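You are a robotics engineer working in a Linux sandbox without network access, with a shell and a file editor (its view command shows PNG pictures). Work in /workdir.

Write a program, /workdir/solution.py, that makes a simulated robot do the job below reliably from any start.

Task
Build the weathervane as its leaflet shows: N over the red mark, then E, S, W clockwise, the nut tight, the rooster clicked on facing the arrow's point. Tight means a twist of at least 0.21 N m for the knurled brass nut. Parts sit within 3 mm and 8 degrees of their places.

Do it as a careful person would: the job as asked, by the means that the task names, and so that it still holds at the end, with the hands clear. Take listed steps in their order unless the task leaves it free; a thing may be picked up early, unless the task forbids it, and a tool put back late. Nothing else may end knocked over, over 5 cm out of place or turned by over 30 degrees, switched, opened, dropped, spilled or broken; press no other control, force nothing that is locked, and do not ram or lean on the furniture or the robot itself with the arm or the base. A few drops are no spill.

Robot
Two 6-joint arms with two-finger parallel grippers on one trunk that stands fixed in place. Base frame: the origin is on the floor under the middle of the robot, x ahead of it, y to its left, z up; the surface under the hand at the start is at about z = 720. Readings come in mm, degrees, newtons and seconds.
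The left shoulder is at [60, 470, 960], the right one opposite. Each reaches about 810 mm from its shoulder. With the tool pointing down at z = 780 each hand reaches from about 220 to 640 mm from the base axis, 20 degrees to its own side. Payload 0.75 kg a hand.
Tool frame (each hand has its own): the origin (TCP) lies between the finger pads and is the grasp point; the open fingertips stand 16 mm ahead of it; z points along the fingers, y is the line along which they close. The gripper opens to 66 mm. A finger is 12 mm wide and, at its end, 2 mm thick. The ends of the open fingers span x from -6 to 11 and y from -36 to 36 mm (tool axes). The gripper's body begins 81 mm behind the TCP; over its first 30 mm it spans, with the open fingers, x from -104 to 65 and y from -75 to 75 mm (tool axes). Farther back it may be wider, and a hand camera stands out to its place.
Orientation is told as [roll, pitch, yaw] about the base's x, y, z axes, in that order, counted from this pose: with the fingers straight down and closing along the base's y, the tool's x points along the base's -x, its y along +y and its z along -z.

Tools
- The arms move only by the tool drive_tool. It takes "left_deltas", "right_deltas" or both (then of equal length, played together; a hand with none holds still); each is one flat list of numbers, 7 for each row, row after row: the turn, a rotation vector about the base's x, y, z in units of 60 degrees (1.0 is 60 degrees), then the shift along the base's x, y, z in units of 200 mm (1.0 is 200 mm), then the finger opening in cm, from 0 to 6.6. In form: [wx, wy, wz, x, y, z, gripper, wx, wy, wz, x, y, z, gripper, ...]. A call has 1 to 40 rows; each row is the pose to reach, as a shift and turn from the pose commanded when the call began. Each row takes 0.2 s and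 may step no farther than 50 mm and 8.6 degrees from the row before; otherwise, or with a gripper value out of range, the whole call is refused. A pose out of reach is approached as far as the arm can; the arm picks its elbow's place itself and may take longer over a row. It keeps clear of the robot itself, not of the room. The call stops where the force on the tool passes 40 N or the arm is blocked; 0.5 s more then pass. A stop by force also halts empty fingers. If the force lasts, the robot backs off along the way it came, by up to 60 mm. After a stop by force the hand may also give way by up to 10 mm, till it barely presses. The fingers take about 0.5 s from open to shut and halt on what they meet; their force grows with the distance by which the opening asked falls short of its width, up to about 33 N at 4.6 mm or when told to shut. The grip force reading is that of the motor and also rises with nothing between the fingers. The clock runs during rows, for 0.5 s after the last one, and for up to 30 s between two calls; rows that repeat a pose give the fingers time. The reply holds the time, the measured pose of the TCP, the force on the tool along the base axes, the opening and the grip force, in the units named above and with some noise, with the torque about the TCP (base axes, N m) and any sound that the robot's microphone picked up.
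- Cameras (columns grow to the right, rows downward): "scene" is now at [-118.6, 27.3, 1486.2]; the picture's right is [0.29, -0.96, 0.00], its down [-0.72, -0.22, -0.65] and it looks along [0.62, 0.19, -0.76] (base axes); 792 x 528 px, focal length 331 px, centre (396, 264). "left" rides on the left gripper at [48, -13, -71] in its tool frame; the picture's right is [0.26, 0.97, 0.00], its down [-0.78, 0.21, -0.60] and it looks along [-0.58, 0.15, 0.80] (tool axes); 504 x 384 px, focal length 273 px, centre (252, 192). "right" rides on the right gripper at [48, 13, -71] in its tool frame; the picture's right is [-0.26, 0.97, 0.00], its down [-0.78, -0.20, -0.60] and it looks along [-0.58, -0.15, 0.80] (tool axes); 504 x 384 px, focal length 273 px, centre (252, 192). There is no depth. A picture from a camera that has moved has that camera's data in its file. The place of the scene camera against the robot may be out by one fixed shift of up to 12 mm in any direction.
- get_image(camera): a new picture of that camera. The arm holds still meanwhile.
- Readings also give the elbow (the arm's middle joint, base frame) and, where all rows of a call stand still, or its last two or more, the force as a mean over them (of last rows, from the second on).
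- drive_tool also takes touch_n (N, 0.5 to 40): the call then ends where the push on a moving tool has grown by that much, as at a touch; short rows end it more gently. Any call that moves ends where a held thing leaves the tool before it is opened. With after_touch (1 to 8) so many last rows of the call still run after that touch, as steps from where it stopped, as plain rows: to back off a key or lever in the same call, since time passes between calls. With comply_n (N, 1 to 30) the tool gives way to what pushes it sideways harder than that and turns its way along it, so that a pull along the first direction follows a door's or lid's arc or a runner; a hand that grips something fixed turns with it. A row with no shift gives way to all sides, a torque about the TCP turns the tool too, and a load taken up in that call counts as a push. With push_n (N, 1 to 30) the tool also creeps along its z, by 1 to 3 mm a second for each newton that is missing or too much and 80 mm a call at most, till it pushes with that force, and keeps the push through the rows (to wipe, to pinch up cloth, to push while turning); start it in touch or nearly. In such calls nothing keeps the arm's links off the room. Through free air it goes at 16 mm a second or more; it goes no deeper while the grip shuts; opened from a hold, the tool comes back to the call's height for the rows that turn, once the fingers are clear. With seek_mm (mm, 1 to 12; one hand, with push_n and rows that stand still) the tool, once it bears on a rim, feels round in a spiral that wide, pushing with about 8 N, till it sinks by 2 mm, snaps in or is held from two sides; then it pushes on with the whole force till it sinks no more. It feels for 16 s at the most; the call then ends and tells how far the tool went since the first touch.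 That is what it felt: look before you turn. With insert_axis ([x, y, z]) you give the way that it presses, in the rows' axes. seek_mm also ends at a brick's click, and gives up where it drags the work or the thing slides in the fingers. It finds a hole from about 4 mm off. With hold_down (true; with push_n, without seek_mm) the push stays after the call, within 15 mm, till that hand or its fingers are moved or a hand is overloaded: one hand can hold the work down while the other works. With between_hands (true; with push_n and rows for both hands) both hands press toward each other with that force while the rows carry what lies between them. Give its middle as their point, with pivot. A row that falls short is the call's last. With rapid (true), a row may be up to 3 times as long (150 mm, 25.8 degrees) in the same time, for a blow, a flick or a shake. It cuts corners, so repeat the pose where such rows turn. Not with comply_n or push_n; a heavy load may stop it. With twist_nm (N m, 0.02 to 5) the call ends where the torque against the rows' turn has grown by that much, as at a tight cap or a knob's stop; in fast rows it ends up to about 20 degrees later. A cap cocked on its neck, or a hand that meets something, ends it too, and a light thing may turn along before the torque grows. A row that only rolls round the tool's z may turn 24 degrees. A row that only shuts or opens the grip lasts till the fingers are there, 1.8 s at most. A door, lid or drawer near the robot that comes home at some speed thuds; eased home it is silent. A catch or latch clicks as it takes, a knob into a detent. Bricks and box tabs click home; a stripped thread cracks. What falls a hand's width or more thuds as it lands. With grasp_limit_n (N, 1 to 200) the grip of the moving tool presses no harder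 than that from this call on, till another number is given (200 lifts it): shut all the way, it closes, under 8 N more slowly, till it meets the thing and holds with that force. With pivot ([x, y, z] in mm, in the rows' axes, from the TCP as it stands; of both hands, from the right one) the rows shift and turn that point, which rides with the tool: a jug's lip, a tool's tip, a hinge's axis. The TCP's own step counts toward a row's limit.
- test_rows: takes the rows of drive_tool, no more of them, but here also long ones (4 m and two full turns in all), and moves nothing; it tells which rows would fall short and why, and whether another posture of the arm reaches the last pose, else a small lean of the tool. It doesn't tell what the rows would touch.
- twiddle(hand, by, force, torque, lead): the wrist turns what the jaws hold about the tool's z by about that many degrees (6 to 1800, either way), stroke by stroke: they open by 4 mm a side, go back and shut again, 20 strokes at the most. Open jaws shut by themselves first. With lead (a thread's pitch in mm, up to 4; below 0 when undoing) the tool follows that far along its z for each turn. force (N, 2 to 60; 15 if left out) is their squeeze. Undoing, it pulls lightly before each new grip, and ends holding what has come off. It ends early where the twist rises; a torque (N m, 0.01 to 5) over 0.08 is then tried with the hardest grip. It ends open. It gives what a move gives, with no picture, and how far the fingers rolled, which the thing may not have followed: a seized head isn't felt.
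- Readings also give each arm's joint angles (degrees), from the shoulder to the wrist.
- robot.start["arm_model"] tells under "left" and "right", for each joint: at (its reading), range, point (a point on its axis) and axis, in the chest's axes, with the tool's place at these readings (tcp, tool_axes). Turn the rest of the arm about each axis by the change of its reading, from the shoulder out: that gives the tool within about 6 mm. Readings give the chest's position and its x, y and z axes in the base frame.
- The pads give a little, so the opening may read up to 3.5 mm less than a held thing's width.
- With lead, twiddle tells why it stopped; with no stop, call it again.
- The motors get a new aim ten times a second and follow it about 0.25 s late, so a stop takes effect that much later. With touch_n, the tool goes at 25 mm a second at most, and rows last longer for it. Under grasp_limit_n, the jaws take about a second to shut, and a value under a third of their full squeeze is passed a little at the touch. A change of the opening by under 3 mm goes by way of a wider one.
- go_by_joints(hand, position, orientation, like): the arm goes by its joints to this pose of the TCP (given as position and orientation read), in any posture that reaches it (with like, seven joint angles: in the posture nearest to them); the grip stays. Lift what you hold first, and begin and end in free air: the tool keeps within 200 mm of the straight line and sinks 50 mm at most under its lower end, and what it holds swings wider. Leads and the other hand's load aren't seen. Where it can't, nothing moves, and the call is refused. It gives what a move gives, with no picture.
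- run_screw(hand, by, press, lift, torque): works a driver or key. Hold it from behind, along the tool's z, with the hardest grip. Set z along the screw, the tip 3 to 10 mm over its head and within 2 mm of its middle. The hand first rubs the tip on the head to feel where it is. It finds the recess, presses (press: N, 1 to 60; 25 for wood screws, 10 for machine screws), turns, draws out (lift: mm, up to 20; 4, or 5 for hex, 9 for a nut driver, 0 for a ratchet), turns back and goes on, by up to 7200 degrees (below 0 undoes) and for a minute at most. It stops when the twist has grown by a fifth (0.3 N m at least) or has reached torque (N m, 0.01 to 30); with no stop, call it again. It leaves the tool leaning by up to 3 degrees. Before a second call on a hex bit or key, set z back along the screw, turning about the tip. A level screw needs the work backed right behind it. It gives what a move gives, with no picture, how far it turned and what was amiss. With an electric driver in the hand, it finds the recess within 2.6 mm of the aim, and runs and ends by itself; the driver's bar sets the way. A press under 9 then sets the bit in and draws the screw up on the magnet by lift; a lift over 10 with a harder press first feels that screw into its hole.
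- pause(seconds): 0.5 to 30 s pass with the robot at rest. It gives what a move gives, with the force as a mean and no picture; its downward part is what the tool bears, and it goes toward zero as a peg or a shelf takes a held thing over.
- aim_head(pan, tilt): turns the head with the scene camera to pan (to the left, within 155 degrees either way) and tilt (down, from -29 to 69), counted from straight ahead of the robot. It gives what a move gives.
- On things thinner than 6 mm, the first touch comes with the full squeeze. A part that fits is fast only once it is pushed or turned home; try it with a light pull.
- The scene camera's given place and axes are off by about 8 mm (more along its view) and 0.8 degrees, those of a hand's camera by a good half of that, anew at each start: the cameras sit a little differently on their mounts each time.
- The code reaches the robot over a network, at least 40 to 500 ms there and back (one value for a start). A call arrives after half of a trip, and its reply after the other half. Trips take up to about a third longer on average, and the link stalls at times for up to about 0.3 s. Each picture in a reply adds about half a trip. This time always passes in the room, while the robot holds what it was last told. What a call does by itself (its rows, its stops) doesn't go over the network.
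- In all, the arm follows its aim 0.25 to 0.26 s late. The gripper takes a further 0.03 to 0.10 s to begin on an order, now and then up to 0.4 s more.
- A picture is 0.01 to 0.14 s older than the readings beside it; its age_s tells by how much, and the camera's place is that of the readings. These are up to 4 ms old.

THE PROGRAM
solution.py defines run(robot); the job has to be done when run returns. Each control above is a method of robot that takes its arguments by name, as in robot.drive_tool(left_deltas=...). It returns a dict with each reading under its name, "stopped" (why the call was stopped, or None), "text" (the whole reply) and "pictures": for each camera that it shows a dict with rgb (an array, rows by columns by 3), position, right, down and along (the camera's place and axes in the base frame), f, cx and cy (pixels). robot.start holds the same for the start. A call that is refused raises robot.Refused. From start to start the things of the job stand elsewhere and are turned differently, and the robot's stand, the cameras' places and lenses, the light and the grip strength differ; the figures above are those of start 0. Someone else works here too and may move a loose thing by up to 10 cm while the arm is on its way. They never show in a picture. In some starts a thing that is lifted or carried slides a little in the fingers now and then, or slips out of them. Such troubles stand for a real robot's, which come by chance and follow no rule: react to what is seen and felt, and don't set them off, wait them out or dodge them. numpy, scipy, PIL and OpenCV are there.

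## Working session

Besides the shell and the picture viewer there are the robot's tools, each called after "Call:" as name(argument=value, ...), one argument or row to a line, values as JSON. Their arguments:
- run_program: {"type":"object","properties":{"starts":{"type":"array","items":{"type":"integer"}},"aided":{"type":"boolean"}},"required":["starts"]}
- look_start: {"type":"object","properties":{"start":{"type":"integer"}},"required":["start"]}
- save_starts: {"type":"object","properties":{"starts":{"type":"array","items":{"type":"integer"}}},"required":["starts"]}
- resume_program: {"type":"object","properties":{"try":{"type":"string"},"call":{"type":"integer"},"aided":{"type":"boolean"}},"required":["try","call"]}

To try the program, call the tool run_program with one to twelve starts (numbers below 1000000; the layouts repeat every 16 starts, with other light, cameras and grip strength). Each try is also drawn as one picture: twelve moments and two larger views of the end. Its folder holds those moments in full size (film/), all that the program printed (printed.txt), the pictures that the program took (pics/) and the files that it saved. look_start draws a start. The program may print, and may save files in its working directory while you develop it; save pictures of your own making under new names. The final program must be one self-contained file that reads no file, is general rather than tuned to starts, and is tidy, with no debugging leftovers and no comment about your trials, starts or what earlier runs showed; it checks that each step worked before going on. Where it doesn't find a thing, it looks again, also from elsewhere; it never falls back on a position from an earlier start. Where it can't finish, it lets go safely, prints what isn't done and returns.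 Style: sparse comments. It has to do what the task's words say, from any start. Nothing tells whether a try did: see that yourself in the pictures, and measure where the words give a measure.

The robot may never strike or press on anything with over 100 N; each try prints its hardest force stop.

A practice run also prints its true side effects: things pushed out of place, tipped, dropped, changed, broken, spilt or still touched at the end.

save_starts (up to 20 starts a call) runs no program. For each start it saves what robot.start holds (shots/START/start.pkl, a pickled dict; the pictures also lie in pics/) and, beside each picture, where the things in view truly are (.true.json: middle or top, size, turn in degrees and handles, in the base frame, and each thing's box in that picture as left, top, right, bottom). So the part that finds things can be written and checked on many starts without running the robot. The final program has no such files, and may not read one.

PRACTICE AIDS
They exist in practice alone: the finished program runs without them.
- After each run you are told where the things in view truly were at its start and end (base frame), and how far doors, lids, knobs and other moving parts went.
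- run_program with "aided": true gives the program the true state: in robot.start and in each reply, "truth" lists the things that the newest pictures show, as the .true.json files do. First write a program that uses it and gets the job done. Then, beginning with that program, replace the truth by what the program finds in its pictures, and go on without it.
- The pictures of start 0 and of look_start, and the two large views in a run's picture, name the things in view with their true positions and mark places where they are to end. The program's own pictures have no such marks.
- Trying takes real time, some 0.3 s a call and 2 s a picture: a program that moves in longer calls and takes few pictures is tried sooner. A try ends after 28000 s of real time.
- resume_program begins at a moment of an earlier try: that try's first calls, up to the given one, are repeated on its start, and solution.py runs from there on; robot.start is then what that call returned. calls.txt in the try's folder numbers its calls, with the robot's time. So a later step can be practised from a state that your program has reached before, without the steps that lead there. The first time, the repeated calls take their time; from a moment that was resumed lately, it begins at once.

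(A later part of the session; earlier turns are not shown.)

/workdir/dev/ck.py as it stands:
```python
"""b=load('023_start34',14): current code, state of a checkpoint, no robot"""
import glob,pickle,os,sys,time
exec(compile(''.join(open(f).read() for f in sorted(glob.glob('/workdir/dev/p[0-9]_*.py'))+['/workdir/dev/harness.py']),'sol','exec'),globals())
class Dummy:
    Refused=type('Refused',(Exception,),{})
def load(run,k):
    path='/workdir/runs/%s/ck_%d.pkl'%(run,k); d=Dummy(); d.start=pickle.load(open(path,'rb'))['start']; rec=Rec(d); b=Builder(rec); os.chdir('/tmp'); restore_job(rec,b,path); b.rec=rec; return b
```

```bash
cd /workdir/runs; grep -c ok /tmp/x3b.txt; grep FAIL /tmp/x3b.txt | cut -c1-170; pgrep -f x3.py; for s in 100 101 102 103 104 105 106 107 108 109 110 111; do grep -E "DROP|seek" 027_start$s/trace.txt | sed -E 's/^\[([0-9]+) [0-9]+s [0-9]+r\]/\1/; s/ [a-zA-Z]{1,3}:[0-9-]+(\/[0-9]+)?//g; s/[LR]\.[a-zA-Z]+:[0-9-]+ //g; s/ z \[.*//' | awk -v s=$s '{k=$2 $3; if(k!=p) print s, $0; p=k}' | cut -c1-130; done; tail -3 027_start111/trace.txt | cut -c1-200; ls 027_start111
```

```text
84
FAIL 131 B(441 80 -46) site 73/0 468s cup2 roo1 lar1 cro-1 sma-1 nut-0 t0.0 N-0 W4 E9 >S S5 arr9 NO rooster 478s
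FAIL 154 B(467 164 -93) site 61/60 109s cup1 roo3 NO large ball 136s
100 147 DROP large ball row 0 of 14 at [374.7  44.8 840.7]
100 174  seek large ball large ball true [361.0, 47.0, 743.0] yaw 134.0 tilt 0
100 282 DROP nut row 0 of 19 at [290.8  33.4 819.5]
100 309  seek nut nut true [265.0, 42.0, 727.0] yaw -130.0 tilt 0
101 91 DROP cupola row 1 of 19 at [507.6 131.9 884.8]
101 117  seek cupola cupola true [501.0, 138.0, 755.0] yaw -91.0 tilt 0
101 149   pressed (4,) {'seek_mm': 3} moved [ -1.1   0.6 -85. ]
101 165 DROP roof row 14 of 20 at [ 381.7   89.4 1042. ]
101 194  seek roof roof true [503.0, 114.0, 748.0] yaw 25.0 tilt 129
102 63 DROP nut row 8 of 29 at [288.5 -37.2 866.1]
102 90  seek nut nut true [597.0, 136.0, 13.0] yaw 61.0 tilt 90
103 84 DROP cupola row 23 of 40 at [435.4 224.8 876.9]
103 110  seek cupola cupola true [389.0, 206.0, 769.0] yaw -111.0 tilt 112
103 151   pressed (4,) {'seek_mm': 3} moved [ 1.  -0.1  0.2]
104 58 DROP nut row 18 of 40 at [460.7 -57.5 954. ]
104 84  seek arrow arrow true [300.0, -101.0, 746.0] yaw 90.0 tilt 0
104 84  seek nut  nut true [478.0, -77.0, 736.0] yaw 70.0 tilt 180
104 220   pressed (4,) {'seek_mm': 3} moved [ -1.7   1.3 -34.3]
104 239 DROP large ball row 4 of 18 at [498.5  65.3 895.6]
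104 268  seek large ball large ball true [514.0, 93.0, 743.0] yaw 150.0 tilt 0
104 358  seek cross cross true [359.0, 178.0, 737.0] yaw -88.0 tilt 0
104 368 DROP cross row 12 of 24 at [356.9  85.5 985.4]
104 396  seek cross cross true [359.0, 110.0, 748.0] yaw -130.0 tilt 11
104 445 DROP rooster row 4 of 11 at [514.6 -45.9 898.6]
104 473  seek rooster rooster true [507.0, -54.0, 777.0] yaw -90.0 tilt 0
104 507 DROP small ball row 12 of 19 at [ 382.1  -28.3 1005. ]
104 535  seek small ball small ball true [385.0, -27.0, 759.0] yaw 115.0 tilt 0
104 893   pressed (4,) {'seek_mm': 3} moved [-0.4  5.3 -1.8]
105 75 DROP rooster row 10 of 29 at [460.1  20.1 906.1]
105 101  seek rooster rooster true [464.0, 85.0, 743.0] yaw -8.0 tilt 81
105 135 DROP cupola row 1 of 15 at [596.4 305.6 884.9]
105 161  seek cupola cupola true [587.0, 281.0, 755.0] yaw -179.0 tilt 0
105 166  seek rooster  rooster true [432.0, 95.0, 743.0] yaw 29.0 tilt 81
105 249 DROP large ball row 10 of 23 at [449.9  36.7 941. ]
105 275  seek arrow arrow true [475.0, -61.0, 746.0] yaw -105.0 tilt 0
105 275  seek large ball  large ball true [527.0, 71.0, 743.0] yaw -126.0 tilt 180
105 280  seek W  W true [432.0, 30.0, 754.0] yaw -90.0 tilt 9
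105 327 DROP cross row 17 of 36 at [520.9 288.4 980.9]
105 353  seek cross cross true [520.0, 296.0, 748.0] yaw 179.0 tilt 9
105 412 DROP small ball row 5 of 21 at [370.8 109.1 876.1]
105 438  seek small ball small ball true [353.0, 114.0, 739.0] yaw -51.0 tilt 0
105 480 DROP nut row 8 of 21 at [349.4 238.2 865.5]
105 506  seek nut nut true [499.0, 260.0, 7.0] yaw -64.0 tilt 180
106 176 DROP large ball row 2 of 18 at [ 425.8 -120.1  850.6]
106 203  seek large ball large ball true [419.0, -124.0, 734.0] yaw -56.0 tilt 0
106 259   pressed (4,) {'seek_mm': 3} moved [ -0.4  -0.7 -55.4]
106 292  seek cross cross true [338.0, 260.0, 737.0] yaw -31.0 tilt 0
106 334 DROP small ball row 4 of 18 at [593.8  81.8 955.2]
106 361  seek small ball small ball true [618.0, 63.0, 742.0] yaw -53.0 tilt 124
106 366  seek N  N true [455.0, -69.0, 754.0] yaw -45.0 tilt 0
106 366  seek E  E true [548.0, -74.0, 754.0] yaw -45.0 tilt 0
106 366  seek S  S true [504.0, -118.0, 754.0] yaw -45.0 tilt 0
106 366  seek small ball  small ball true [618.0, 63.0, 742.0] yaw -53.0 tilt 124
106 378  seek N  N true [455.0, -69.0, 754.0] yaw -45.0 tilt 0
106 383  seek E  E true [548.0, -74.0, 754.0] yaw -45.0 tilt 0
106 387  seek S  S true [504.0, -118.0, 754.0] yaw -45.0 tilt 0
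106 462 DROP nut row 26 of 40 at [381.3  32.  964.8]
106 489  seek nut nut true [391.0, -49.0, 736.0] yaw -118.0 tilt 0
106 494  seek S  S true [504.0, -118.0, 754.0] yaw -45.0 tilt 0
106 953   pressed (4,) {'seek_mm': 3} moved [ -5.1   1.5 -21.5]
107 94 DROP cupola row 4 of 19 at [541.9 163.8 954.2]
107 121  seek cupola cupola true [534.0, 131.0, 755.0] yaw -46.0 tilt 0
107 126  seek small ball  small ball true [578.0, 168.0, 730.0] yaw -18.0 tilt 0
107 126  seek cupola  cupola true [534.0, 131.0, 755.0] yaw -46.0 tilt 0
107 142  seek small ball  small ball true [578.0, 168.0, 730.0] yaw -18.0 tilt 0
107 182 DROP roof row 0 of 34 at [505.8 205.8 835.7]
107 210  seek roof roof true [498.0, 215.0, 746.0] yaw -90.0 tilt 0
107 261   pressed (4,) {'seek_mm': 3} moved [ -0.2   0.3 -49.5]
107 536 DROP W row 2 of 17 at [ 416.1 -108.3  908.4]
107 564  seek W W true [429.0, -116.0, 731.0] yaw -81.0 tilt 90
107 592   pressed (4,) {'seek_mm': 3} moved [ -1.1  -1.5 -11.8]
108 166 DROP large ball row 10 of 18 at [465.4 209.4 981.3]
108 190  seek arrow arrow true [617.0, 49.0, 746.0] yaw -76.0 tilt 0
108 190  seek large ball  large ball true [627.0, 250.0, 735.0] yaw -100.0 tilt 180
108 500 DROP N row 7 of 19 at [ 424.1  -47.7 1042.9]
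108 524  seek N N true [505.0, -134.0, 743.0] yaw -44.0 tilt 90
109 158 DROP roof row 7 of 40 at [394.2 294.8 854.9]
109 186  seek roof roof true [376.0, 311.0, 746.0] yaw -158.0 tilt 0
109 335 DROP nut row 1 of 15 at [502.3  22.3 850.8]
109 362  seek nut nut true [491.0, 27.0, 736.0] yaw -130.0 tilt 0
109 532 DROP N row 4 of 22 at [443.5 -49.1 905.1]
109 560  seek N N true [446.0, -25.0, 731.0] yaw -25.0 tilt 90
109 633   pressed (4,) {'seek_mm': 3} moved [ -0.7  -0.7 -12.3]
109 722  seek N N true [446.0, -20.0, 731.0] yaw 2.0 tilt 90
110 56 DROP cross row 1 of 13 at [286.9 163.7 827.7]
110 82  seek cross cross true [281.0, 169.0, 737.0] yaw -45.0 tilt 0
110 205 DROP large ball row 6 of 20 at [441.6 -63.9 881.1]
110 233  seek large ball large ball true [77.0, -547.0, 16.0] yaw -57.0 tilt 90
111 62 DROP arrow row 6 of 29 at [577.9  65.4 911.9]
111 89  seek arrow arrow true [596.0, 73.0, 746.0] yaw -48.0 tilt 0
111 128 DROP cupola row 3 of 16 at [378.5 260.  925. ]
111 155  seek cupola cupola true [367.0, 272.0, 755.0] yaw 86.0 tilt 0
111 186   pressed (4,) {'seek_mm': 3} moved [ -0.7   0.3 -63.6]
111 234 DROP large ball row 5 of 23 at [403.1 -67.2 917.9]
111 260  seek arrow arrow true [596.0, 72.0, 746.0] yaw -48.0 tilt 0
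111 260  seek large ball  large ball true [413.0, -167.0, 16.0] yaw 100.0 tilt 90
111 265  seek arrow  arrow true [596.0, 72.0, 746.0] yaw -48.0 tilt 0
111 282  seek large ball  large ball true [413.0, -167.0, 16.0] yaw 100.0 tilt 90
[297 884s 1720r]   cands large ball tumbled 25 [(39, 59, 180, 6, 71), (35, 37, 182, 13, 69), (34, 20, 184, 15, 68)]
[297 884s 1730r]   cands large ball propped 25 [(37, 11, 152, 11, 111), (36, 10, 179, -1, 67), (35, 11, 156, 0, 80)]
[297 884s 1754r]   cands large ball  25 [(39, -92, 201, 2, 10), (36, 45, 168, -10, 0), (35, 76, 270, -5, 24)]
calls.txt
ck_1.pkl
ck_2.pkl
ck_3.pkl
ck_4.pkl
film
film.png
pics
printed.txt
solution.py
trace.txt
```

```bash
cd /workdir/dev; dmesg 2>/dev/null | tail -3; sed -n '/^class View/,/^class [A-Z][a-z]*[:(]/p' p3_vision.py | head -90; grep -n "BINS =" p3_vision.py
```

```text
class View:
    """One picture with the gradient maps that the fitting needs."""

    def __init__(self, picture):
        self.rgb = np.ascontiguousarray(picture["rgb"])
        self.f = float(picture["f"])
        self.centre = np.array([picture["cx"], picture["cy"]]) - 0.5
        self.size = np.array(self.rgb.shape[1::-1])
        self.told = camera_pose(picture)
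        smooth = cv2.GaussianBlur(self.rgb.astype(np.float32), (0, 0), 0.7)
        gain = 140 / (cv2.GaussianBlur(smooth.mean(2), (0, 0), 2.5)[..., None] + 40)
        self.gx = cv2.Scharr(smooth, -1, 1, 0) * gain / 32
        self.gy = cv2.Scharr(smooth, -1, 0, 1) * gain / 32
        self.maps = {}

    def project(self, points):
        return points[..., :2] / np.maximum(points[..., 2:], 1.0) * self.f + self.centre

    def rays(self, pixels):
        flat = (np.asarray(pixels, float) - self.centre) / self.f
        return np.concatenate([flat, np.ones_like(flat[..., :1])], -1)

    def holds(self, pixels, border=3):
        return ((pixels > border) & (pixels < self.size - 1 - border)).all(-1)

    def sample(self, image, pixels):
        pixels = pixels.astype(np.float32)
        return cv2.remap(image, pixels[..., 0], pixels[..., 1], cv2.INTER_LINEAR, borderMode=cv2.BORDER_REPLICATE)

    def response(self, reach):
        """For each edge direction, how clearly such an edge runs within reach of each pixel."""
        if reach not in self.maps:
            xx, yy, xy = ((a * b).sum(2) for a, b in ((self.gx, self.gx), (self.gy, self.gy), (self.gx, self.gy)))
            total = xx + yy + 60
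            disc = cv2.getStructuringElement(cv2.MORPH_ELLIPSE, (2 * reach - 1, 2 * reach - 1))
            maps = []
            for a in np.arange(BINS) * 2 * np.pi / BINS:
                agree = np.maximum(0, ((xx - yy) * float(np.cos(a)) + xy * float(2 * np.sin(a))) / total) ** 2
                maps.append(cv2.GaussianBlur(cv2.dilate(agree, disc), (0, 0), 0.5 * reach + 0.2))
            maps = np.array(maps)
            self.maps[reach] = (120 * (maps - 0.5 * np.roll(maps, BINS // 2, 0))).astype(np.int8)
        return self.maps[reach]

    def crossings(self, pixels, normals, reach, keep=3):
        """The clearest edges along each normal: their offsets and their weights."""
        steps = np.arange(-reach - 1, reach + 1.1, 0.5)
        tangents = normals[:, ::-1] * (-1, 1)
        line = pixels[:, None] + steps[:, None] * normals[:, None]
        gx, gy = (sum(self.sample(g, line + k * tangents[:, None]) for k in (-1.2, 0, 1.2)) / 3
                  for g in (self.gx, self.gy))
        nx, ny = normals.T[:, :, None, None]
        power = ((gx * nx + gy * ny) ** 2).sum(2) - 2 * ((gy * nx - gx * ny) ** 2).sum(2)
        s = np.sqrt(np.maximum(power, 0)).astype(np.float32)
        rival = cv2.dilate(s, np.ones((1, 13), np.uint8))[:, 1:-1]
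        before, here, after = s[:, :-2], s[:, 1:-1], s[:, 2:]
        weight = (here > before) * (here >= after) * here ** 2 / (here ** 2 + 20) * np.sqrt(here / (rival + 1e-6))
        offset = steps[1:-1] + 0.25 * (before - after) / np.minimum(before - 2 * here + after, -1e-6)
        best = np.argsort(-weight, 1)[:, :keep]
        weight = np.take_along_axis(weight, best, 1)
        return np.where(weight > 0, np.take_along_axis(offset, best, 1), 0), weight


class Trace:
5:BINS = 8
```

```bash
cd /workdir/runs; awk -F'[][ ]' '$2>=355 && $2<=392' 027_start106/trace.txt | cut -c1-260 | head -50
```

```text
[361 969s 1750r]  reloc 10 R.bas:- R.bas:- R.bas:- R.bas:64 L.boa:74 L.boa:91 L.boa:60 L.boa:66 L.boa:66 R.boa:69 R.boa:79 R.boa:67 R.boa:68 R.boa:58 err [3. 1. 0.] yaw 1 lean 0/0
[361 969s 1752r]  seek small ball nut:58/353 N:35/614 E:32/621 S:26/379 W:41/1019 arr:50/1651 roo:59/1936 small ball true [618.0, 63.0, 742.0] yaw -53.0 tilt 124 z [722.0, 762.0]
[366 988s 1770r]   cands small ball  12 [(19, -101, -106, 10, 33), (16, -120, -51, 11, 41), (11, 3, -96, 10, 60)]
[366 988s 1772r]   cands small ball tumbled 12 [(0, 34, -128, 19, 88), (0, 25, -145, 19, 88), (0, 30, -127, 11, 51)]
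[366 988s 1774r]   cands small ball propped 12 [(21, -118, -86, 13, 73), (17, -108, -104, 11, 67), (17, -134, -58, 16, 70)]
[366 988s 1774r]  seek N  N true [455.0, -69.0, 754.0] yaw -45.0 tilt 0 z [729.0, 779.0]
[366 988s 1777r]   cands N  12 [(45, 83, -144, 0, 36), (38, 111, -142, 6, 19), (37, 193, 38, 10, 8)]
[366 988s 1782r]   cands N tumbled 12 [(29, 161, -58, 11, 83), (24, 164, -57, 13, 88), (23, 146, -162, -2, 75)]
[366 988s 1791r]   cands N propped 12 [(51, 94, -149, 24, 102), (49, 108, -150, 25, 110), (49, 37, -145, 5, 75)]
[366 988s 1791r]  seek E  E true [548.0, -74.0, 754.0] yaw -45.0 tilt 0 z [729.0, 779.0]
[366 988s 1801r]   cands E  12 [(46, 180, 37, 8, 15), (43, 200, -44, 6, 7), (42, 197, -52, 7, 13)]
[366 988s 1967r]   cands E tumbled 12 [(30, 163, -99, 10, 87), (27, 207, -92, 10, 88), (24, 199, -27, 15, 105)]
[366 988s 1979r]   cands E propped 12 [(43, 198, -51, 6, 13), (42, 190, 36, 64, 175), (41, 202, -47, 5, 14)]
[366 988s 1979r]  seek S  S true [504.0, -118.0, 754.0] yaw -45.0 tilt 0 z [729.0, 779.0]
[366 988s 1983r]   cands S  12 [(46, 83, -184, 0, 2), (46, 194, 38, 17, 3), (44, 181, 36, 12, 14)]
[366 988s 1985r]   cands S tumbled 12 [(27, 146, -81, 7, 80), (26, 156, -128, 13, 86), (25, 152, -132, 9, 88)]
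[366 988s 1993r]   cands S propped 12 [(42, 89, -153, 44, 164), (42, 96, -154, 48, 166), (41, 201, -47, 6, 13)]
[366 988s 1993r]  seek small ball  small ball true [618.0, 63.0, 742.0] yaw -53.0 tilt 124 z [722.0, 762.0]
[370 994s 2003r]   cands small ball  14 [(20, -112, -57, 19, 108), (18, -99, -108, 9, 28), (12, -4, -81, 1, 22)]
[370 994s 2005r]   cands small ball tumbled 14 [(0, 24, -145, 21, 93), (0, 34, -128, 19, 88), (0, 30, -129, 9, 34)]
[370 994s 2010r]   cands small ball propped 14 [(19, -117, -85, 12, 69), (17, -125, -71, 13, 66), (17, -108, -107, 12, 72)]
[373 1021s 2036r]   cands small ball  15 [(20, -112, -57, 19, 108), (18, -99, -108, 9, 28), (12, -4, -81, 1, 22)]
[373 1021s 2039r]   cands small ball tumbled 15 [(0, 24, -145, 21, 93), (0, 34, -128, 19, 88), (0, 30, -129, 9, 34)]
[373 1021s 2043r]   cands small ball propped 15 [(19, -117, -85, 12, 69), (17, -125, -71, 13, 66), (17, -108, -107, 12, 72)]
[374 1034s 2056r]   cands small ball  15 [(20, -112, -57, 19, 108), (18, -99, -108, 9, 28), (12, -4, -81, 1, 22)]
[374 1034s 2057r]   cands small ball tumbled 15 [(0, 24, -145, 21, 93), (0, 34, -128, 19, 88), (0, 30, -129, 9, 34)]
[374 1034s 2060r]   cands small ball propped 15 [(19, -117, -85, 12, 69), (17, -125, -71, 13, 66), (17, -108, -107, 12, 72)]
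[374 1034s 2066r]   cands small ball  15 [(56, 159, 107, 13, 36), (37, 19, 234, -19, 4), (35, 5, 186, -17, 6)]
[374 1034s 2078r]   cands small ball tumbled 15 [(64, 159, 101, 17, 60), (64, 159, 102, 16, 56), (63, 146, 113, 28, 120)]
[378 1075s 2104r]  found small ball L.sma:- L.sma:67 R.sma:- R.sma:85 R.sma:- R.sma:86 R.sma:- L.sma:- L.sma:70 L.sma:69 L.sma:69 R.sma:- L.sma:63 L.sma:71 err [-0.  0. -1.] yaw 0 lean 59/124
[378 1075s 2104r]  seek N  N true [455.0, -69.0, 754.0] yaw -45.0 tilt 0 z [729.0, 779.0]
[378 1075s 2107r]   cands N  17 [(46, 129, -105, 8, 5), (42, 130, -100, 8, 4), (38, 203, -50, 8, 10)]
[378 1075s 2111r]   cands N tumbled 17 [(37, 208, -135, -6, 68), (34, 246, -134, -4, 70), (32, 185, -159, 16, 105)]
[378 1075s 2118r]   cands N propped 17 [(46, 99, -146, 5, 81), (46, 104, -147, 14, 98), (45, 37, -145, 3, 74)]
[383 1105s 2144r]   cands N  19 [(48, 128, -104, 9, 4), (43, 127, -98, 8, 1), (37, 138, -68, 13, 28)]
[383 1105s 2150r]   cands N tumbled 19 [(37, 218, -135, -4, 68), (29, 283, -92, 15, 97), (29, 274, -159, 17, 110)]
[383 1105s 2161r]   cands N propped 19 [(44, 198, -71, 12, 64), (40, 183, -70, 22, 89), (0, 168, -70, 20, 92)]
[383 1105s 2162r]  found N R.N:- R.N:- R.N:58 R.N:- R.N:- L.N:51 L.N:55 L.N:- L.N:53 R.N:55 L.N:- L.N:- R.N:56 R.N:57 err [-1.  1. -0.] yaw 0 lean 0/0
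[383 1105s 2162r]  seek E  E true [548.0, -74.0, 754.0] yaw -45.0 tilt 0 z [729.0, 779.0]
[383 1105s 2167r]   cands E  19 [(55, 198, -40, 9, 0), (48, 198, -40, 9, 0), (41, 192, -70, 10, 12)]
[383 1105s 2172r]   cands E tumbled 19 [(36, 196, -29, 4, 67), (34, 203, -28, 8, 81), (32, 132, -27, 4, 64)]
[383 1105s 2181r]   cands E propped 19 [(54, 198, -42, 8, 2), (45, 263, -77, 27, 97), (45, 238, -74, 26, 101)]
[387 1148s 2213r]   cands E  21 [(57, 198, -40, 9, 0), (47, 197, -40, 9, 1), (42, 202, -46, 7, 10)]
[387 1148s 2223r]   cands E tumbled 21 [(36, 125, -28, 4, 62), (34, 200, -30, -2, 58), (33, 135, -23, 11, 76)]
[387 1148s 2242r]   cands E propped 21 [(53, 197, -37, 10, 4), (48, 183, -69, 22, 90), (44, 240, -73, 25, 97)]
[387 1148s 2243r]  found E R.E:61 R.E:- R.E:- L.E:70 L.E:- L.E:70 L.E:- R.E:56 L.E:- L.E:53 R.E:59 R.E:65 R.E:58 R.E:62 err [-0. -1.  0.] yaw -0 lean 0/0
[387 1148s 2243r]  seek S  S true [504.0, -118.0, 754.0] yaw -45.0 tilt 0 z [729.0, 779.0]
[387 1148s 2253r]   cands S  21 [(38, 155, -67, 6, 14), (37, 197, -147, -5, 8), (36, 205, -70, 10, 13)]
[387 1148s 2263r]   cands S tumbled 21 [(30, 199, -26, 9, 78), (30, 205, -28, 4, 70), (30, 132, -28, 4, 62)]
[387 1148s 2276r]   cands S propped 21 [(42, 143, -66, 7, 13), (40, 200, -65, 3, 20), (38, 136, -79, 57, 162)]
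```

```bash
cd /workdir/runs; for s in 027_start1*; do echo -n "${s#027_start}: "; grep -E " reloc| board " $s/trace.txt | sed -E 's/^\[([0-9]+)[^]]*\] +(reloc|board) ([0-9]+) .*err \[ *([-0-9]+)\. +([-0-9]+)\. +([-0-9]+)\.\] yaw ([-0-9]+).*/\1\/\3(\4,\5,\7)/' | sed 's/-0/0/g' | tr '\n' ' '; echo; done; grep -E " reloc| board " 027_start106/trace.txt | cut -c1-220 | head -8; grep -h "seek" 027_start1*/trace.txt | grep -oE "\b[NESW]:[0-9]+/[0-9]+" | awk -F'[:/]' '$3>200{print int($2/5)*5}' | sort -n | uniq -c | tr '\n' ';'
```

```text
100: 33/12(0,0,0) 66/2(0,-2,0) 66/2(0,-2,0) 174/10(0,-1,0) 309/10(0,-1,0) 691/4(0,-2,1) 
101: 32/12(0,-2,0) 81/2(2,-2,0) 81/2(2,-2,0) 117/10(1,-2,0) 117/10(1,-2,0) 194/10(1,-1,0) 234/10(1,-1,0) 280/10(1,-1,0) 323/10(1,-1,0) 358/10(1,-1,0) 
102: 33/12(0,1,0) 90/10(0,0,0) 90/10(0,0,0) 143/10(0,0,0) 143/10(0,0,0) 201/10(0,0,0) 201/10(0,0,0) 259/10(0,0,0) 259/10(0,0,0) 314/10(1,0,0) 314/10(1,0,0) 372/10(1,0,0) 372/10(1,0,0) 429/10(0,0,0) 429/10(0,0,0) 484/10(0,0,0) 484/10(0,0,0) 538/10(0,0,0) 538/10(0,0,0) 
103: 32/12(0,0,0) 72/2(1,-1,0) 72/2(1,-1,0) 110/10(1,-1,0) 110/10(1,-1,0) 221/10(1,-1,0) 221/10(1,-1,0) 313/10(1,-1,0) 313/10(1,-1,0) 393/10(1,-1,0) 393/10(1,-1,0) 456/10(1,-1,0) 456/10(1,-1,0) 
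104: 32/12(0,1,0) 84/10(0,0,0) 84/10(0,0,0) 119/10(0,0,0) 119/10(0,0,0) 154/2(0,-1,0) 154/2(0,-1,0) 268/10(1,-1,0) 358/10(1,-1,0) 396/10(1,-1,0) 473/10(1,-1,0) 535/10(1,-1,0) 1022/4(1,0,1) 
105: 33/12(0,0,0) 101/10(0,0,0) 101/10(0,0,0) 127/2(1,0,0) 127/2(1,0,0) 161/10(1,-1,0) 161/10(1,-1,0) 275/10(0,-1,0) 353/10(0,-1,0) 438/10(0,-1,0) 506/10(1,-1,0) 544/10(0,-1,0) 584/10(0,-1,0) 627/10(1,-1,0) 665/10(0,-1,0) 
106: 33/12(2,-2,0) 103/2(1,-1,0) 103/2(1,-1,0) 203/10(1,-1,0) 292/10(1,-1,0) 361/10(3,1,1) 489/10(2,-1,0) 544/10(1,-1,0) 594/10(1,-1,0) 821/10(2,1,0) 869/10(1,1,0) 
107: 32/12(0,0,0) 85/2(1,-1,0) 85/2(1,-1,0) 121/10(0,-2,0) 121/10(0,-2,0) 210/10(0,-1,0) 564/10(1,0,0) 784/4(1,0,0) 
108: 33/12(1,1,0) 88/2(-1,0,0) 88/2(-1,0,0) 190/9(0,1,0) 524/9(0,0,0) 630/9(0,1,0) 651/9(0,1,0) 672/9(0,1,0) 693/9(0,1,0) 714/9(0,0,0) 
109: 32/12(2,-2,0) 103/2(1,-2,0) 103/2(1,-2,0) 186/10(1,-1,0) 362/10(1,-1,0) 560/10(0,1,0) 722/10(0,0,0) 785/10(0,0,0) 851/10(0,0,0) 902/10(1,0,0) 940/10(0,1,1) 
110: 32/12(0,0,0) 82/10(1,0,0) 82/10(1,0,0) 131/2(2,-1,0) 131/2(2,-1,0) 233/10(2,0,0) 287/10(2,0,0) 341/10(2,0,0) 395/10(2,0,0) 449/10(2,0,0) 
111: 33/12(1,-2,0) 89/10(0,-1,0) 89/10(0,-1,0) 118/2(0,-1,0) 118/2(0,-1,0) 155/10(0,0,0) 155/10(0,0,0) 260/10(1,0,0) 
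[33 87s 119r]  board 12 err [ 2. -2.  1.] yaw 0 lean 0/0 (448.6 122.2 729.0 y41.8 l0.0) base true [449.0, 124.0, 831.0] yaw 42.0 tilt 0 z [729.0, 934.0]
[103 296s 807r]  board 2 err [ 1. -1.  1.] yaw -0 lean 0/0 (346.2 94.4 729.3 y-17.3 l0.2) base true [349.0, 96.0, 831.0] yaw -17.0 tilt 0 z [729.0, 934.0]
[103 296s 807r]  reloc 2 L.van:- R.van:74 L.van:73 L.bas:74 R.bas:73 L.boa:66 R.boa:54 err [ 1. -1.  1.] yaw -0 lean 0/0
[203 536s 1127r]  reloc 10 R.bas:- R.bas:- R.bas:- R.bas:69 L.boa:59 L.boa:90 L.boa:58 L.boa:60 L.boa:67 R.boa:71 R.boa:79 R.boa:72 R.boa:70 R.boa:56 err [ 1. -1.  0.] yaw -0 lean 0/0
[292 800s 1526r]  reloc 10 R.bas:- R.bas:- R.bas:- R.bas:67 L.boa:64 L.boa:90 L.boa:58 L.boa:60 L.boa:66 R.boa:64 R.boa:79 R.boa:68 R.boa:68 R.boa:57 err [ 1. -1.  0.] yaw -0 lean 0/0
[361 969s 1750r]  reloc 10 R.bas:- R.bas:- R.bas:- R.bas:64 L.boa:74 L.boa:91 L.boa:60 L.boa:66 L.boa:66 R.boa:69 R.boa:79 R.boa:67 R.boa:68 R.boa:58 err [3. 1. 0.] yaw 1 lean 0/0
[489 1535s 2835r]  reloc 10 R.bas:- R.bas:- R.bas:- R.bas:- L.boa:73 L.boa:90 L.boa:59 L.boa:55 L.boa:62 R.boa:69 R.boa:79 R.boa:63 R.boa:68 R.boa:58 err [ 2. -1.  0.] yaw -0 lean 0/0
[544 1869s 3233r]  reloc 10 R.bas:- R.bas:- R.bas:- R.bas:- L.boa:70 L.boa:90 L.boa:64 L.boa:60 L.boa:64 R.boa:70 R.boa:80 R.boa:67 R.boa:70 R.boa:59 err [ 1. -1.  0.] yaw -0 lean 0/0
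      1 0;      1 15;      1 20;      2 25;      3 30;      4 35;     11 40;     37 45;     60 50;     75 55;     38 60;      9 65;
```

```bash
cd /workdir/dev; sed -n '/^class Trace/,$p' p3_vision.py; sed -n '/^def spread/,$p' p4_belief.py | head -120
```

```text
class Trace:
    """The edge points of a shape that show in a view; pose and covers are in the camera's frame."""

    def __init__(self, view, shape, pose, covers=(), most=400):
        self.view = view
        i, contour = shape.outline(inv(pose)[:3, 3])
        points = apply(pose, shape.points[i])
        length = np.linalg.norm(view.project(apply(pose, shape.points[i] + shape.along[i])) - view.project(points), axis=1)
        weight = np.minimum(length, 12) * np.where(contour, 1.0, 0.6)
        shows = (points[:, 2] > 25) & view.holds(view.project(points))
        for other, where, margin in covers:
            if shows.any():
                back = inv(where)
                shows[shows] = ~other.hides(back[:3, 3], apply(back, points[shows]), margin)
        self.length = weight[shows].sum()
        self.share = self.length / (weight.sum() + 1e-9)
        i, weight = i[shows], weight[shows]
        if len(i) > most:
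            picks = np.searchsorted(np.cumsum(weight), (np.arange(most) + 0.5) * self.length / most)
            picks, weight = np.unique(picks, return_counts=True)
            i = i[picks]
        self.index, self.points, self.along = i, shape.points[i], shape.along[i]
        self.weight = weight / (weight.sum() + 1e-9)

    def at(self, pose):
        """Pixels, edge normals, and the pixels' rates under a small motion in the shape's frame."""
        points = apply(pose, self.points)
        pixels = self.view.project(points)
        normals = unit(self.view.project(apply(pose, self.points + 0.1 * self.along)) - pixels)[:, ::-1] * (1, -1)
        depth = np.maximum(points[:, 2], 1.0)[:, None, None]
        rate = (pose[:2, :3] - points[:, :2, None] / depth * pose[2, :3]) * self.view.f / depth
        return pixels, normals, np.concatenate([rate, np.cross(self.points[:, None], rate)], 2)

    def agreement(self, pixels, normals, reach, every=1):
        maps = self.view.response(reach)
        bins = np.round(np.arctan2(normals[::every, 1], normals[::every, 0]) / np.pi * BINS).astype(int) % BINS
        at = np.clip(np.round(pixels).astype(int), 0, self.view.size - 1)
        return maps[bins, at[..., 1], at[..., 0]] @ self.weight[::every] / (120 * self.weight[::every].sum())


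class Fit:
    """A measured pose, the information in it, and the share of the edges that were found."""

    def __init__(self, pose, information, score, merit, trace):
        self.pose, self.information, self.score, self.merit, self.trace = pose, information, score, merit, trace


def polish(trace, prior, root, z, reaches):
    """Pulls the edge points onto the picture's edges; the pose is prior @ twist(root @ z)."""
    trust = trace.weight * np.clip(trace.length / 12, 3, 60) / 0.5 ** 2
    for reach, widths in reaches:
        pixels, normals, rate = trace.at(prior @ twist(root @ z))
        J = np.einsum("ni,nij->nj", normals, rate)
        A = J @ root
        offsets, weights = trace.view.crossings(pixels, normals, reach)
        step = np.zeros(6)
        for width in widths:
            like = weights * np.exp(-0.5 * ((offsets - (A @ step)[:, None]) / width) ** 2)
            belief = like / (like.sum(1, keepdims=True) + 0.15) * trust[:, None] / max(1, width) ** 2
            step = np.linalg.solve(A.T * belief.sum(1) @ A + np.eye(6), A.T @ (belief * offsets).sum(1) - z)
        z = z + step
    score = (weights * np.exp(-0.5 * (offsets - (A @ step)[:, None]) ** 2)).max(1) @ trace.weight
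    merit = score * np.clip(trace.length / 5, 10, 80) - 0.5 * z @ z
    return z, Fit(prior @ twist(root @ z), J.T * belief.sum(1) @ J, score, merit, trace)


def measure(view, shape, prior, covariance, covers=()):
    """The pose near the prior at which the shape's edges fit the view best, or None if it doesn't show."""
    trace = Trace(view, shape, prior, covers, 240)
    if trace.length < 25:
        return None
    values, vectors = np.linalg.eigh(covariance)
    root = vectors * np.sqrt(np.maximum(values, 1e-12))
    pixels, normals, rate = trace.at(prior)
    flow = rate @ root
    doubt = np.sqrt((flow ** 2).sum((1, 2)) @ trace.weight)
    starts = np.zeros((1, 6))
    if doubt > 1.5:
        rng = np.random.default_rng(0)
        cloud = rng.normal(size=(int(np.clip(25 * doubt ** 2, 400, 4000)), 6)) * 1.3
        metric = np.einsum("n,nij,nik->jk", trace.weight, flow, flow)
        for reach in (4, 4, 2, 2, 1) if doubt > 5 else (2, 2, 1):
            moved = pixels[::2] + np.tensordot(cloud, flow[::2], (1, 2))
            value = 60 * trace.agreement(moved, normals, reach, 2) - 0.5 * (cloud ** 2).sum(1)
            leaders = []
            for _ in range(16):
                leaders.append(cloud[value.argmax()])
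                apart = cloud - leaders[-1]
                value[((apart @ metric) * apart).sum(1) < (reach + 0.5) ** 2] = -1e9
            jitter = np.linalg.cholesky(np.linalg.inv(metric / (0.55 * reach) ** 2 + 4 * np.eye(6)))
            cloud = np.r_[leaders, np.repeat(leaders, 40, 0) + rng.normal(size=(640, 6)) @ jitter.T]
        starts = np.r_[starts, leaders[:4]]
    z, _ = max((polish(trace, prior, root, z, [(4, (2, 1.4, 1)), (2, (1, 0.8))]) for z in starts),
               key=lambda found: found[1].merit)
    trace = Trace(view, shape, prior @ twist(root @ z), covers)
    if trace.length < 25:
        return None
    return polish(trace, prior, root, z, [(3, (1.2, 1, 0.8)), (2, (0.8, 0.7, 0.7))])[1]
```

```bash
cd /workdir/runs; awk -F'[][ ]' '$2>=388' 027_start106/trace.txt | grep -E "found|RAISE|MOVED|seek|took|carry|mounted|DROP|thread|!!" | sed -E 's/ [LR]\.[a-zA-Z]+:[0-9-]+//g' | cut -c1-200 | head -60
```

```text
[395 1231s 2399r]  found S err [ 58. -19. -16.] yaw 178 lean 11/0
[395 1231s 2495r] carry small ball L30 w26 x-0(1.7) spare 8 to (512.8 138.5 737.6 y138.0 l59.1)
[406 1291s 2538r] took small ball L30 w26 x-0(1.7) open 25.3 err [ 1.1 -0.1  0.4]
[424 1331s 2587r] took small ball L30 w27 x0(0.9) open 25.0 err [0.7 0.4 0.4]
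[447 1387s 2658r]  thread True [ 0.4 -1.2 -0.5 -0.5 -0.1  0.3] [0.8, 0.4, 9.0] T(1 -1 150 y90 l180)
[452 1392s 2671r] mounted small ball [0.  0.  0.2] T(1 0 150 y96 l180)
[460 1424s 2703r] took nut R30 w28 x0(0.6) open 26.7 err [-0.7  0.7  0.2]
[462 1426s 2710r] DROP nut row 26 of 40 at [381.3  32.  964.8]
[463 1437s 2721r] RAISE the nut slipped out of the right hand 
[489 1535s 2838r]  seek nut N:44/486 E:41/551 S:26/280 W:47/1050 arr:57/1500 roo:60/1889 nut true [391.0, -49.0, 736.0] yaw -118.0 tilt 0 z [729.0, 743.0]
[494 1562s 2863r]  found nut err [-1. -1. -0.] yaw 0 lean 0/0
[494 1562s 2863r]  seek S  S true [504.0, -118.0, 754.0] yaw -45.0 tilt 0 z [729.0, 779.0]
[494 1562s 2870r]  seek S  S true [504.0, -118.0, 754.0] yaw -45.0 tilt 0 z [729.0, 779.0]
[519 1751s 3135r] RAISE the S is nowhere to be seen 
[544 1869s 3234r]  seek S nut:64/544 N:48/558 E:41/471 W:44/774 arr:56/1502 roo:61/2013 S true [504.0, -118.0, 754.0] yaw -45.0 tilt 0 z [729.0, 779.0]
[570 2038s 3465r] RAISE the S is nowhere to be seen 
[594 2142s 3560r]  seek S nut:64/516 N:43/514 E:42/543 W:45/1005 arr:57/1619 roo:60/1978 S true [504.0, -118.0, 754.0] yaw -45.0 tilt 0 z [729.0, 779.0]
[602 2176s 3613r]  found S err [-31. -37.   0.] yaw -0 lean 2/0
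[613 2219s 3646r] took nut L10 w28 x0(-0.1) open 26.9 err [ 0.8 -0.6  0.6]
[630 2256s 3696r]  thread True [-0.  -0.1 -0.4  0.1 -0.1 -0.1] [0.8, -2.1, 11.1] T(0 0 176 y-54 l0)
[635 2261s 3706r] mounted nut [0.4 5.9 0.8] T(0 0 176 y-54 l0)
[745 2576s 4093r] !! drive_tool ['stopped in row 4 (left hand): the torque grew by the amount asked; the commanded pose is now the measured one']
[770 2627s 4168r] took N R5 w5 x0(-0.6) open 3.6 err [0.7 0.2 0.3]
[789 2667s 4223r]  thread True [ 1.4 -0.1 -0.7 -0.2 -0.5  0.1] [6.4, 12.7, 15.3] T(65 0 4 y179 l0)
[794 2673s 4236r] mounted N [0. 0. 0.] T(-1 -66 138 y89 l0)
[797 2688s 4249r] RAISE the S isn't where it was
[821 2768s 4331r]  seek S N:45/383 E:48/525 W:48/980 arr:57/1563 roo:61/2178 S true [504.0, -118.0, 754.0] yaw -45.0 tilt 0 z [729.0, 779.0]
[837 2846s 4442r]  found S err [-119.   52.  -12.] yaw 179 lean 13/0
[845 2894s 4474r] RAISE the fingers didn't get the S
[869 2975s 4549r]  seek S N:44/344 E:41/526 S:33/856 W:46/977 arr:57/1618 roo:60/2099 S true [504.0, -118.0, 754.0] yaw -45.0 tilt 0 z [729.0, 779.0]
[893 3111s 4711r]  found S err [2. 1. 0.] yaw 0 lean 0/0
[902 3149s 4735r] took E R20 w24 x0(2.8) open 22.6 err [-0.7 -0.1  0.4]
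[922 3191s 4785r]  thread True [-1.   2.9  0.2  0.7  0.1 -0. ] [5.5, 15.9, 13.6] T(-1 -67 4 y90 l3)
[927 3197s 4796r] mounted E [ 0. -0.  0.] T(-66 -0 138 y0 l0)
[933 3217s 4812r] took W R25 w37 x0(3.1) open 36.0 err [-1.6 -0.7 -0.9]
[952 3272s 4889r] !! drive_tool ['the right tool went since the first touch: [-4.9, 0.1, -7.9]', 'stopped in row 2 (right hand): it sank and bears again, or is held from two sides; the commanded pose 
[953 3274s 4892r]   pressed (4,) {'seek_mm': 3} moved [ -5.1   1.5 -21.5]
[955 3277s 4899r]  thread False [-3.4  0.1 -7.6  0.1  0.3  0.1] [5.3, 8.8, 4.6] T(-0 65 5 y89 l4)
[969 3305s 4941r] MOVED base true [404.0, 86.0, 831.0] yaw -48.0 tilt 0 z [729.0, 934.0] from [347.0, 95.0, 831.0]
[969 3305s 4941r] MOVED cupola true [404.0, 86.0, 775.0] yaw 132.0 tilt 0 z [749.0, 801.0] from [347.0, 95.0, 775.0]
[969 3305s 4941r] MOVED roof true [404.0, 85.0, 818.0] yaw -138.0 tilt 0 z [801.0, 835.0] from [347.0, 94.0, 818.0]
[969 3305s 4941r] MOVED large ball true [404.0, 86.0, 849.0] yaw -41.0 tilt 0 z [835.0, 863.0] from [346.0, 95.0, 849.0]
[969 3305s 4941r] MOVED cross true [404.0, 86.0, 871.0] yaw -138.0 tilt 0 z [863.0, 879.0] from [346.0, 95.0, 871.0]
[969 3305s 4941r] MOVED small ball true [404.0, 85.0, 889.0] yaw 47.0 tilt 180 z [879.0, 899.0] from [347.0, 94.0, 889.0]
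[969 3305s 4941r] MOVED N true [355.0, 42.0, 892.0] yaw 42.0 tilt 0 z [867.0, 917.0] from [326.0, 33.0, 892.0]
[969 3305s 4941r] MOVED E true [359.0, 135.0, 892.0] yaw -48.0 tilt 0 z [867.0, 917.0] from [283.0, 115.0, 892.0]
[969 3305s 4941r] MOVED nut true [404.0, 86.0, 906.0] yaw -132.0 tilt 0 z [899.0, 913.0] from [347.0, 95.0, 906.0]
[984 3342s 5020r] !! drive_tool ['the right tool went since the first touch: [2.1, 1.7, -11.2]', 'stopped in row 2 (right hand): it sank and bears again, or is held from two sides; the commanded pose 
[985 3343s 5023r]   pressed (4,) {'seek_mm': 3} moved [  3.    2.4 -12.2]
[987 3347s 5034r]  thread True [-1.   0.9 -2.9  0.5  0.1 -0.1] [-11.2, -12.5, 5.3] T(124 -28 11 y0 l20)
```

```bash
cd /workdir; ls; ls dev dev026; wc -l dev/p*.py solution.py dev026/solution_final.py; cat dev/mk.sh dev/mkfinal.sh; free -m; ps aux | grep python | head
```

```text
dev
dev019
dev020
dev024
dev026
pics
runs
shots
solution.py
start0
dev:
a1.py
a2.py
a3.py
a4.py
a5.py
a6.py
a7.py
a8.py
a9.py
arm.pkl
b1.py
b2.py
ba.py
ba1.pkl
ba2.pkl
calls.py
ck.py
d1.py
d2.py
d3.py
d4.py
dims.py
dl.py
e1.py
e2.py
e3.py
e4.py
e5.py
e6.py
e7.py
e8.py
ed.py
f1.py
f2.py
fake.py
harness.py
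layouts.pkl
m.py
mk.sh
mkfinal.sh
mont.py
mounts.pkl
off.py
old_p7.txt
old_p8.txt
p0_head.py
p1_geom.py
p2_models.py
p3_vision.py
p4_belief.py
p5_arm.py
p6_rig.py
p7_plan.py
p8_find.py
p9_job.py
plot.py
pz_run.txt
r1.py
rp.py
show.py
sv.py
t1.py
t2.py
t3.py
t4.py
t5.py
t6.py
t7.py
t8.py
tt.py
u1.py
u2.py
u3.py
u4.py
u5.py
v1.py
v2.py
v3.py
v4.py
v5.py
v6.py
w1.py
w2.py
w3.py
w4.py
w5.py
x1.py
x2.py
x3.py
x4.py
x5.py
x6.py
x7.py
x8.py
x9.py
xlib.py

dev026:
harness.py
m.py
p0_head.py
p1_geom.py
p2_models.py
p3_vision.py
p4_belief.py
p5_arm.py
p6_rig.py
p7_plan.py
p8_find.py
p9_job.py
solution_final.py
   106 dev/p0_head.py
   139 dev/p1_geom.py
    94 dev/p2_models.py
   172 dev/p3_vision.py
   176 dev/p4_belief.py
   218 dev/p5_arm.py
   232 dev/p6_rig.py
   507 dev/p7_plan.py
   512 dev/p8_find.py
   500 dev/p9_job.py
    18 dev/plot.py
  2819 solution.py
  2630 dev026/solution_final.py
  8123 total
#!/bin/bash
# usage: mk.sh "TRUTH=1;RESUME='';LAST=99" [extra files]
cd /workdir/dev; C="$1"; shift; (cat p[0-9]_*.py harness.py m.py "$@"; echo "CAP=2900;DROP={};RESUME='';LAST=99"; echo "$C") > ../solution.py; python3 -m py_compile ../solution.py && rm -rf ../__pycache__
#!/bin/bash
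cd /workdir/dev; cat p[0-9]_*.py pz_run.txt > ../solution.py; python3 -m py_compile ../solution.py && rm -rf ../__pycache__
               total        used        free      shared  buff/cache   available
Mem:            3984         345        3384          13         489        3638
Swap:              0           0           0
agent    19412  0.0  0.0   4320  2624 ?        S    15:56   0:00 grep python
```

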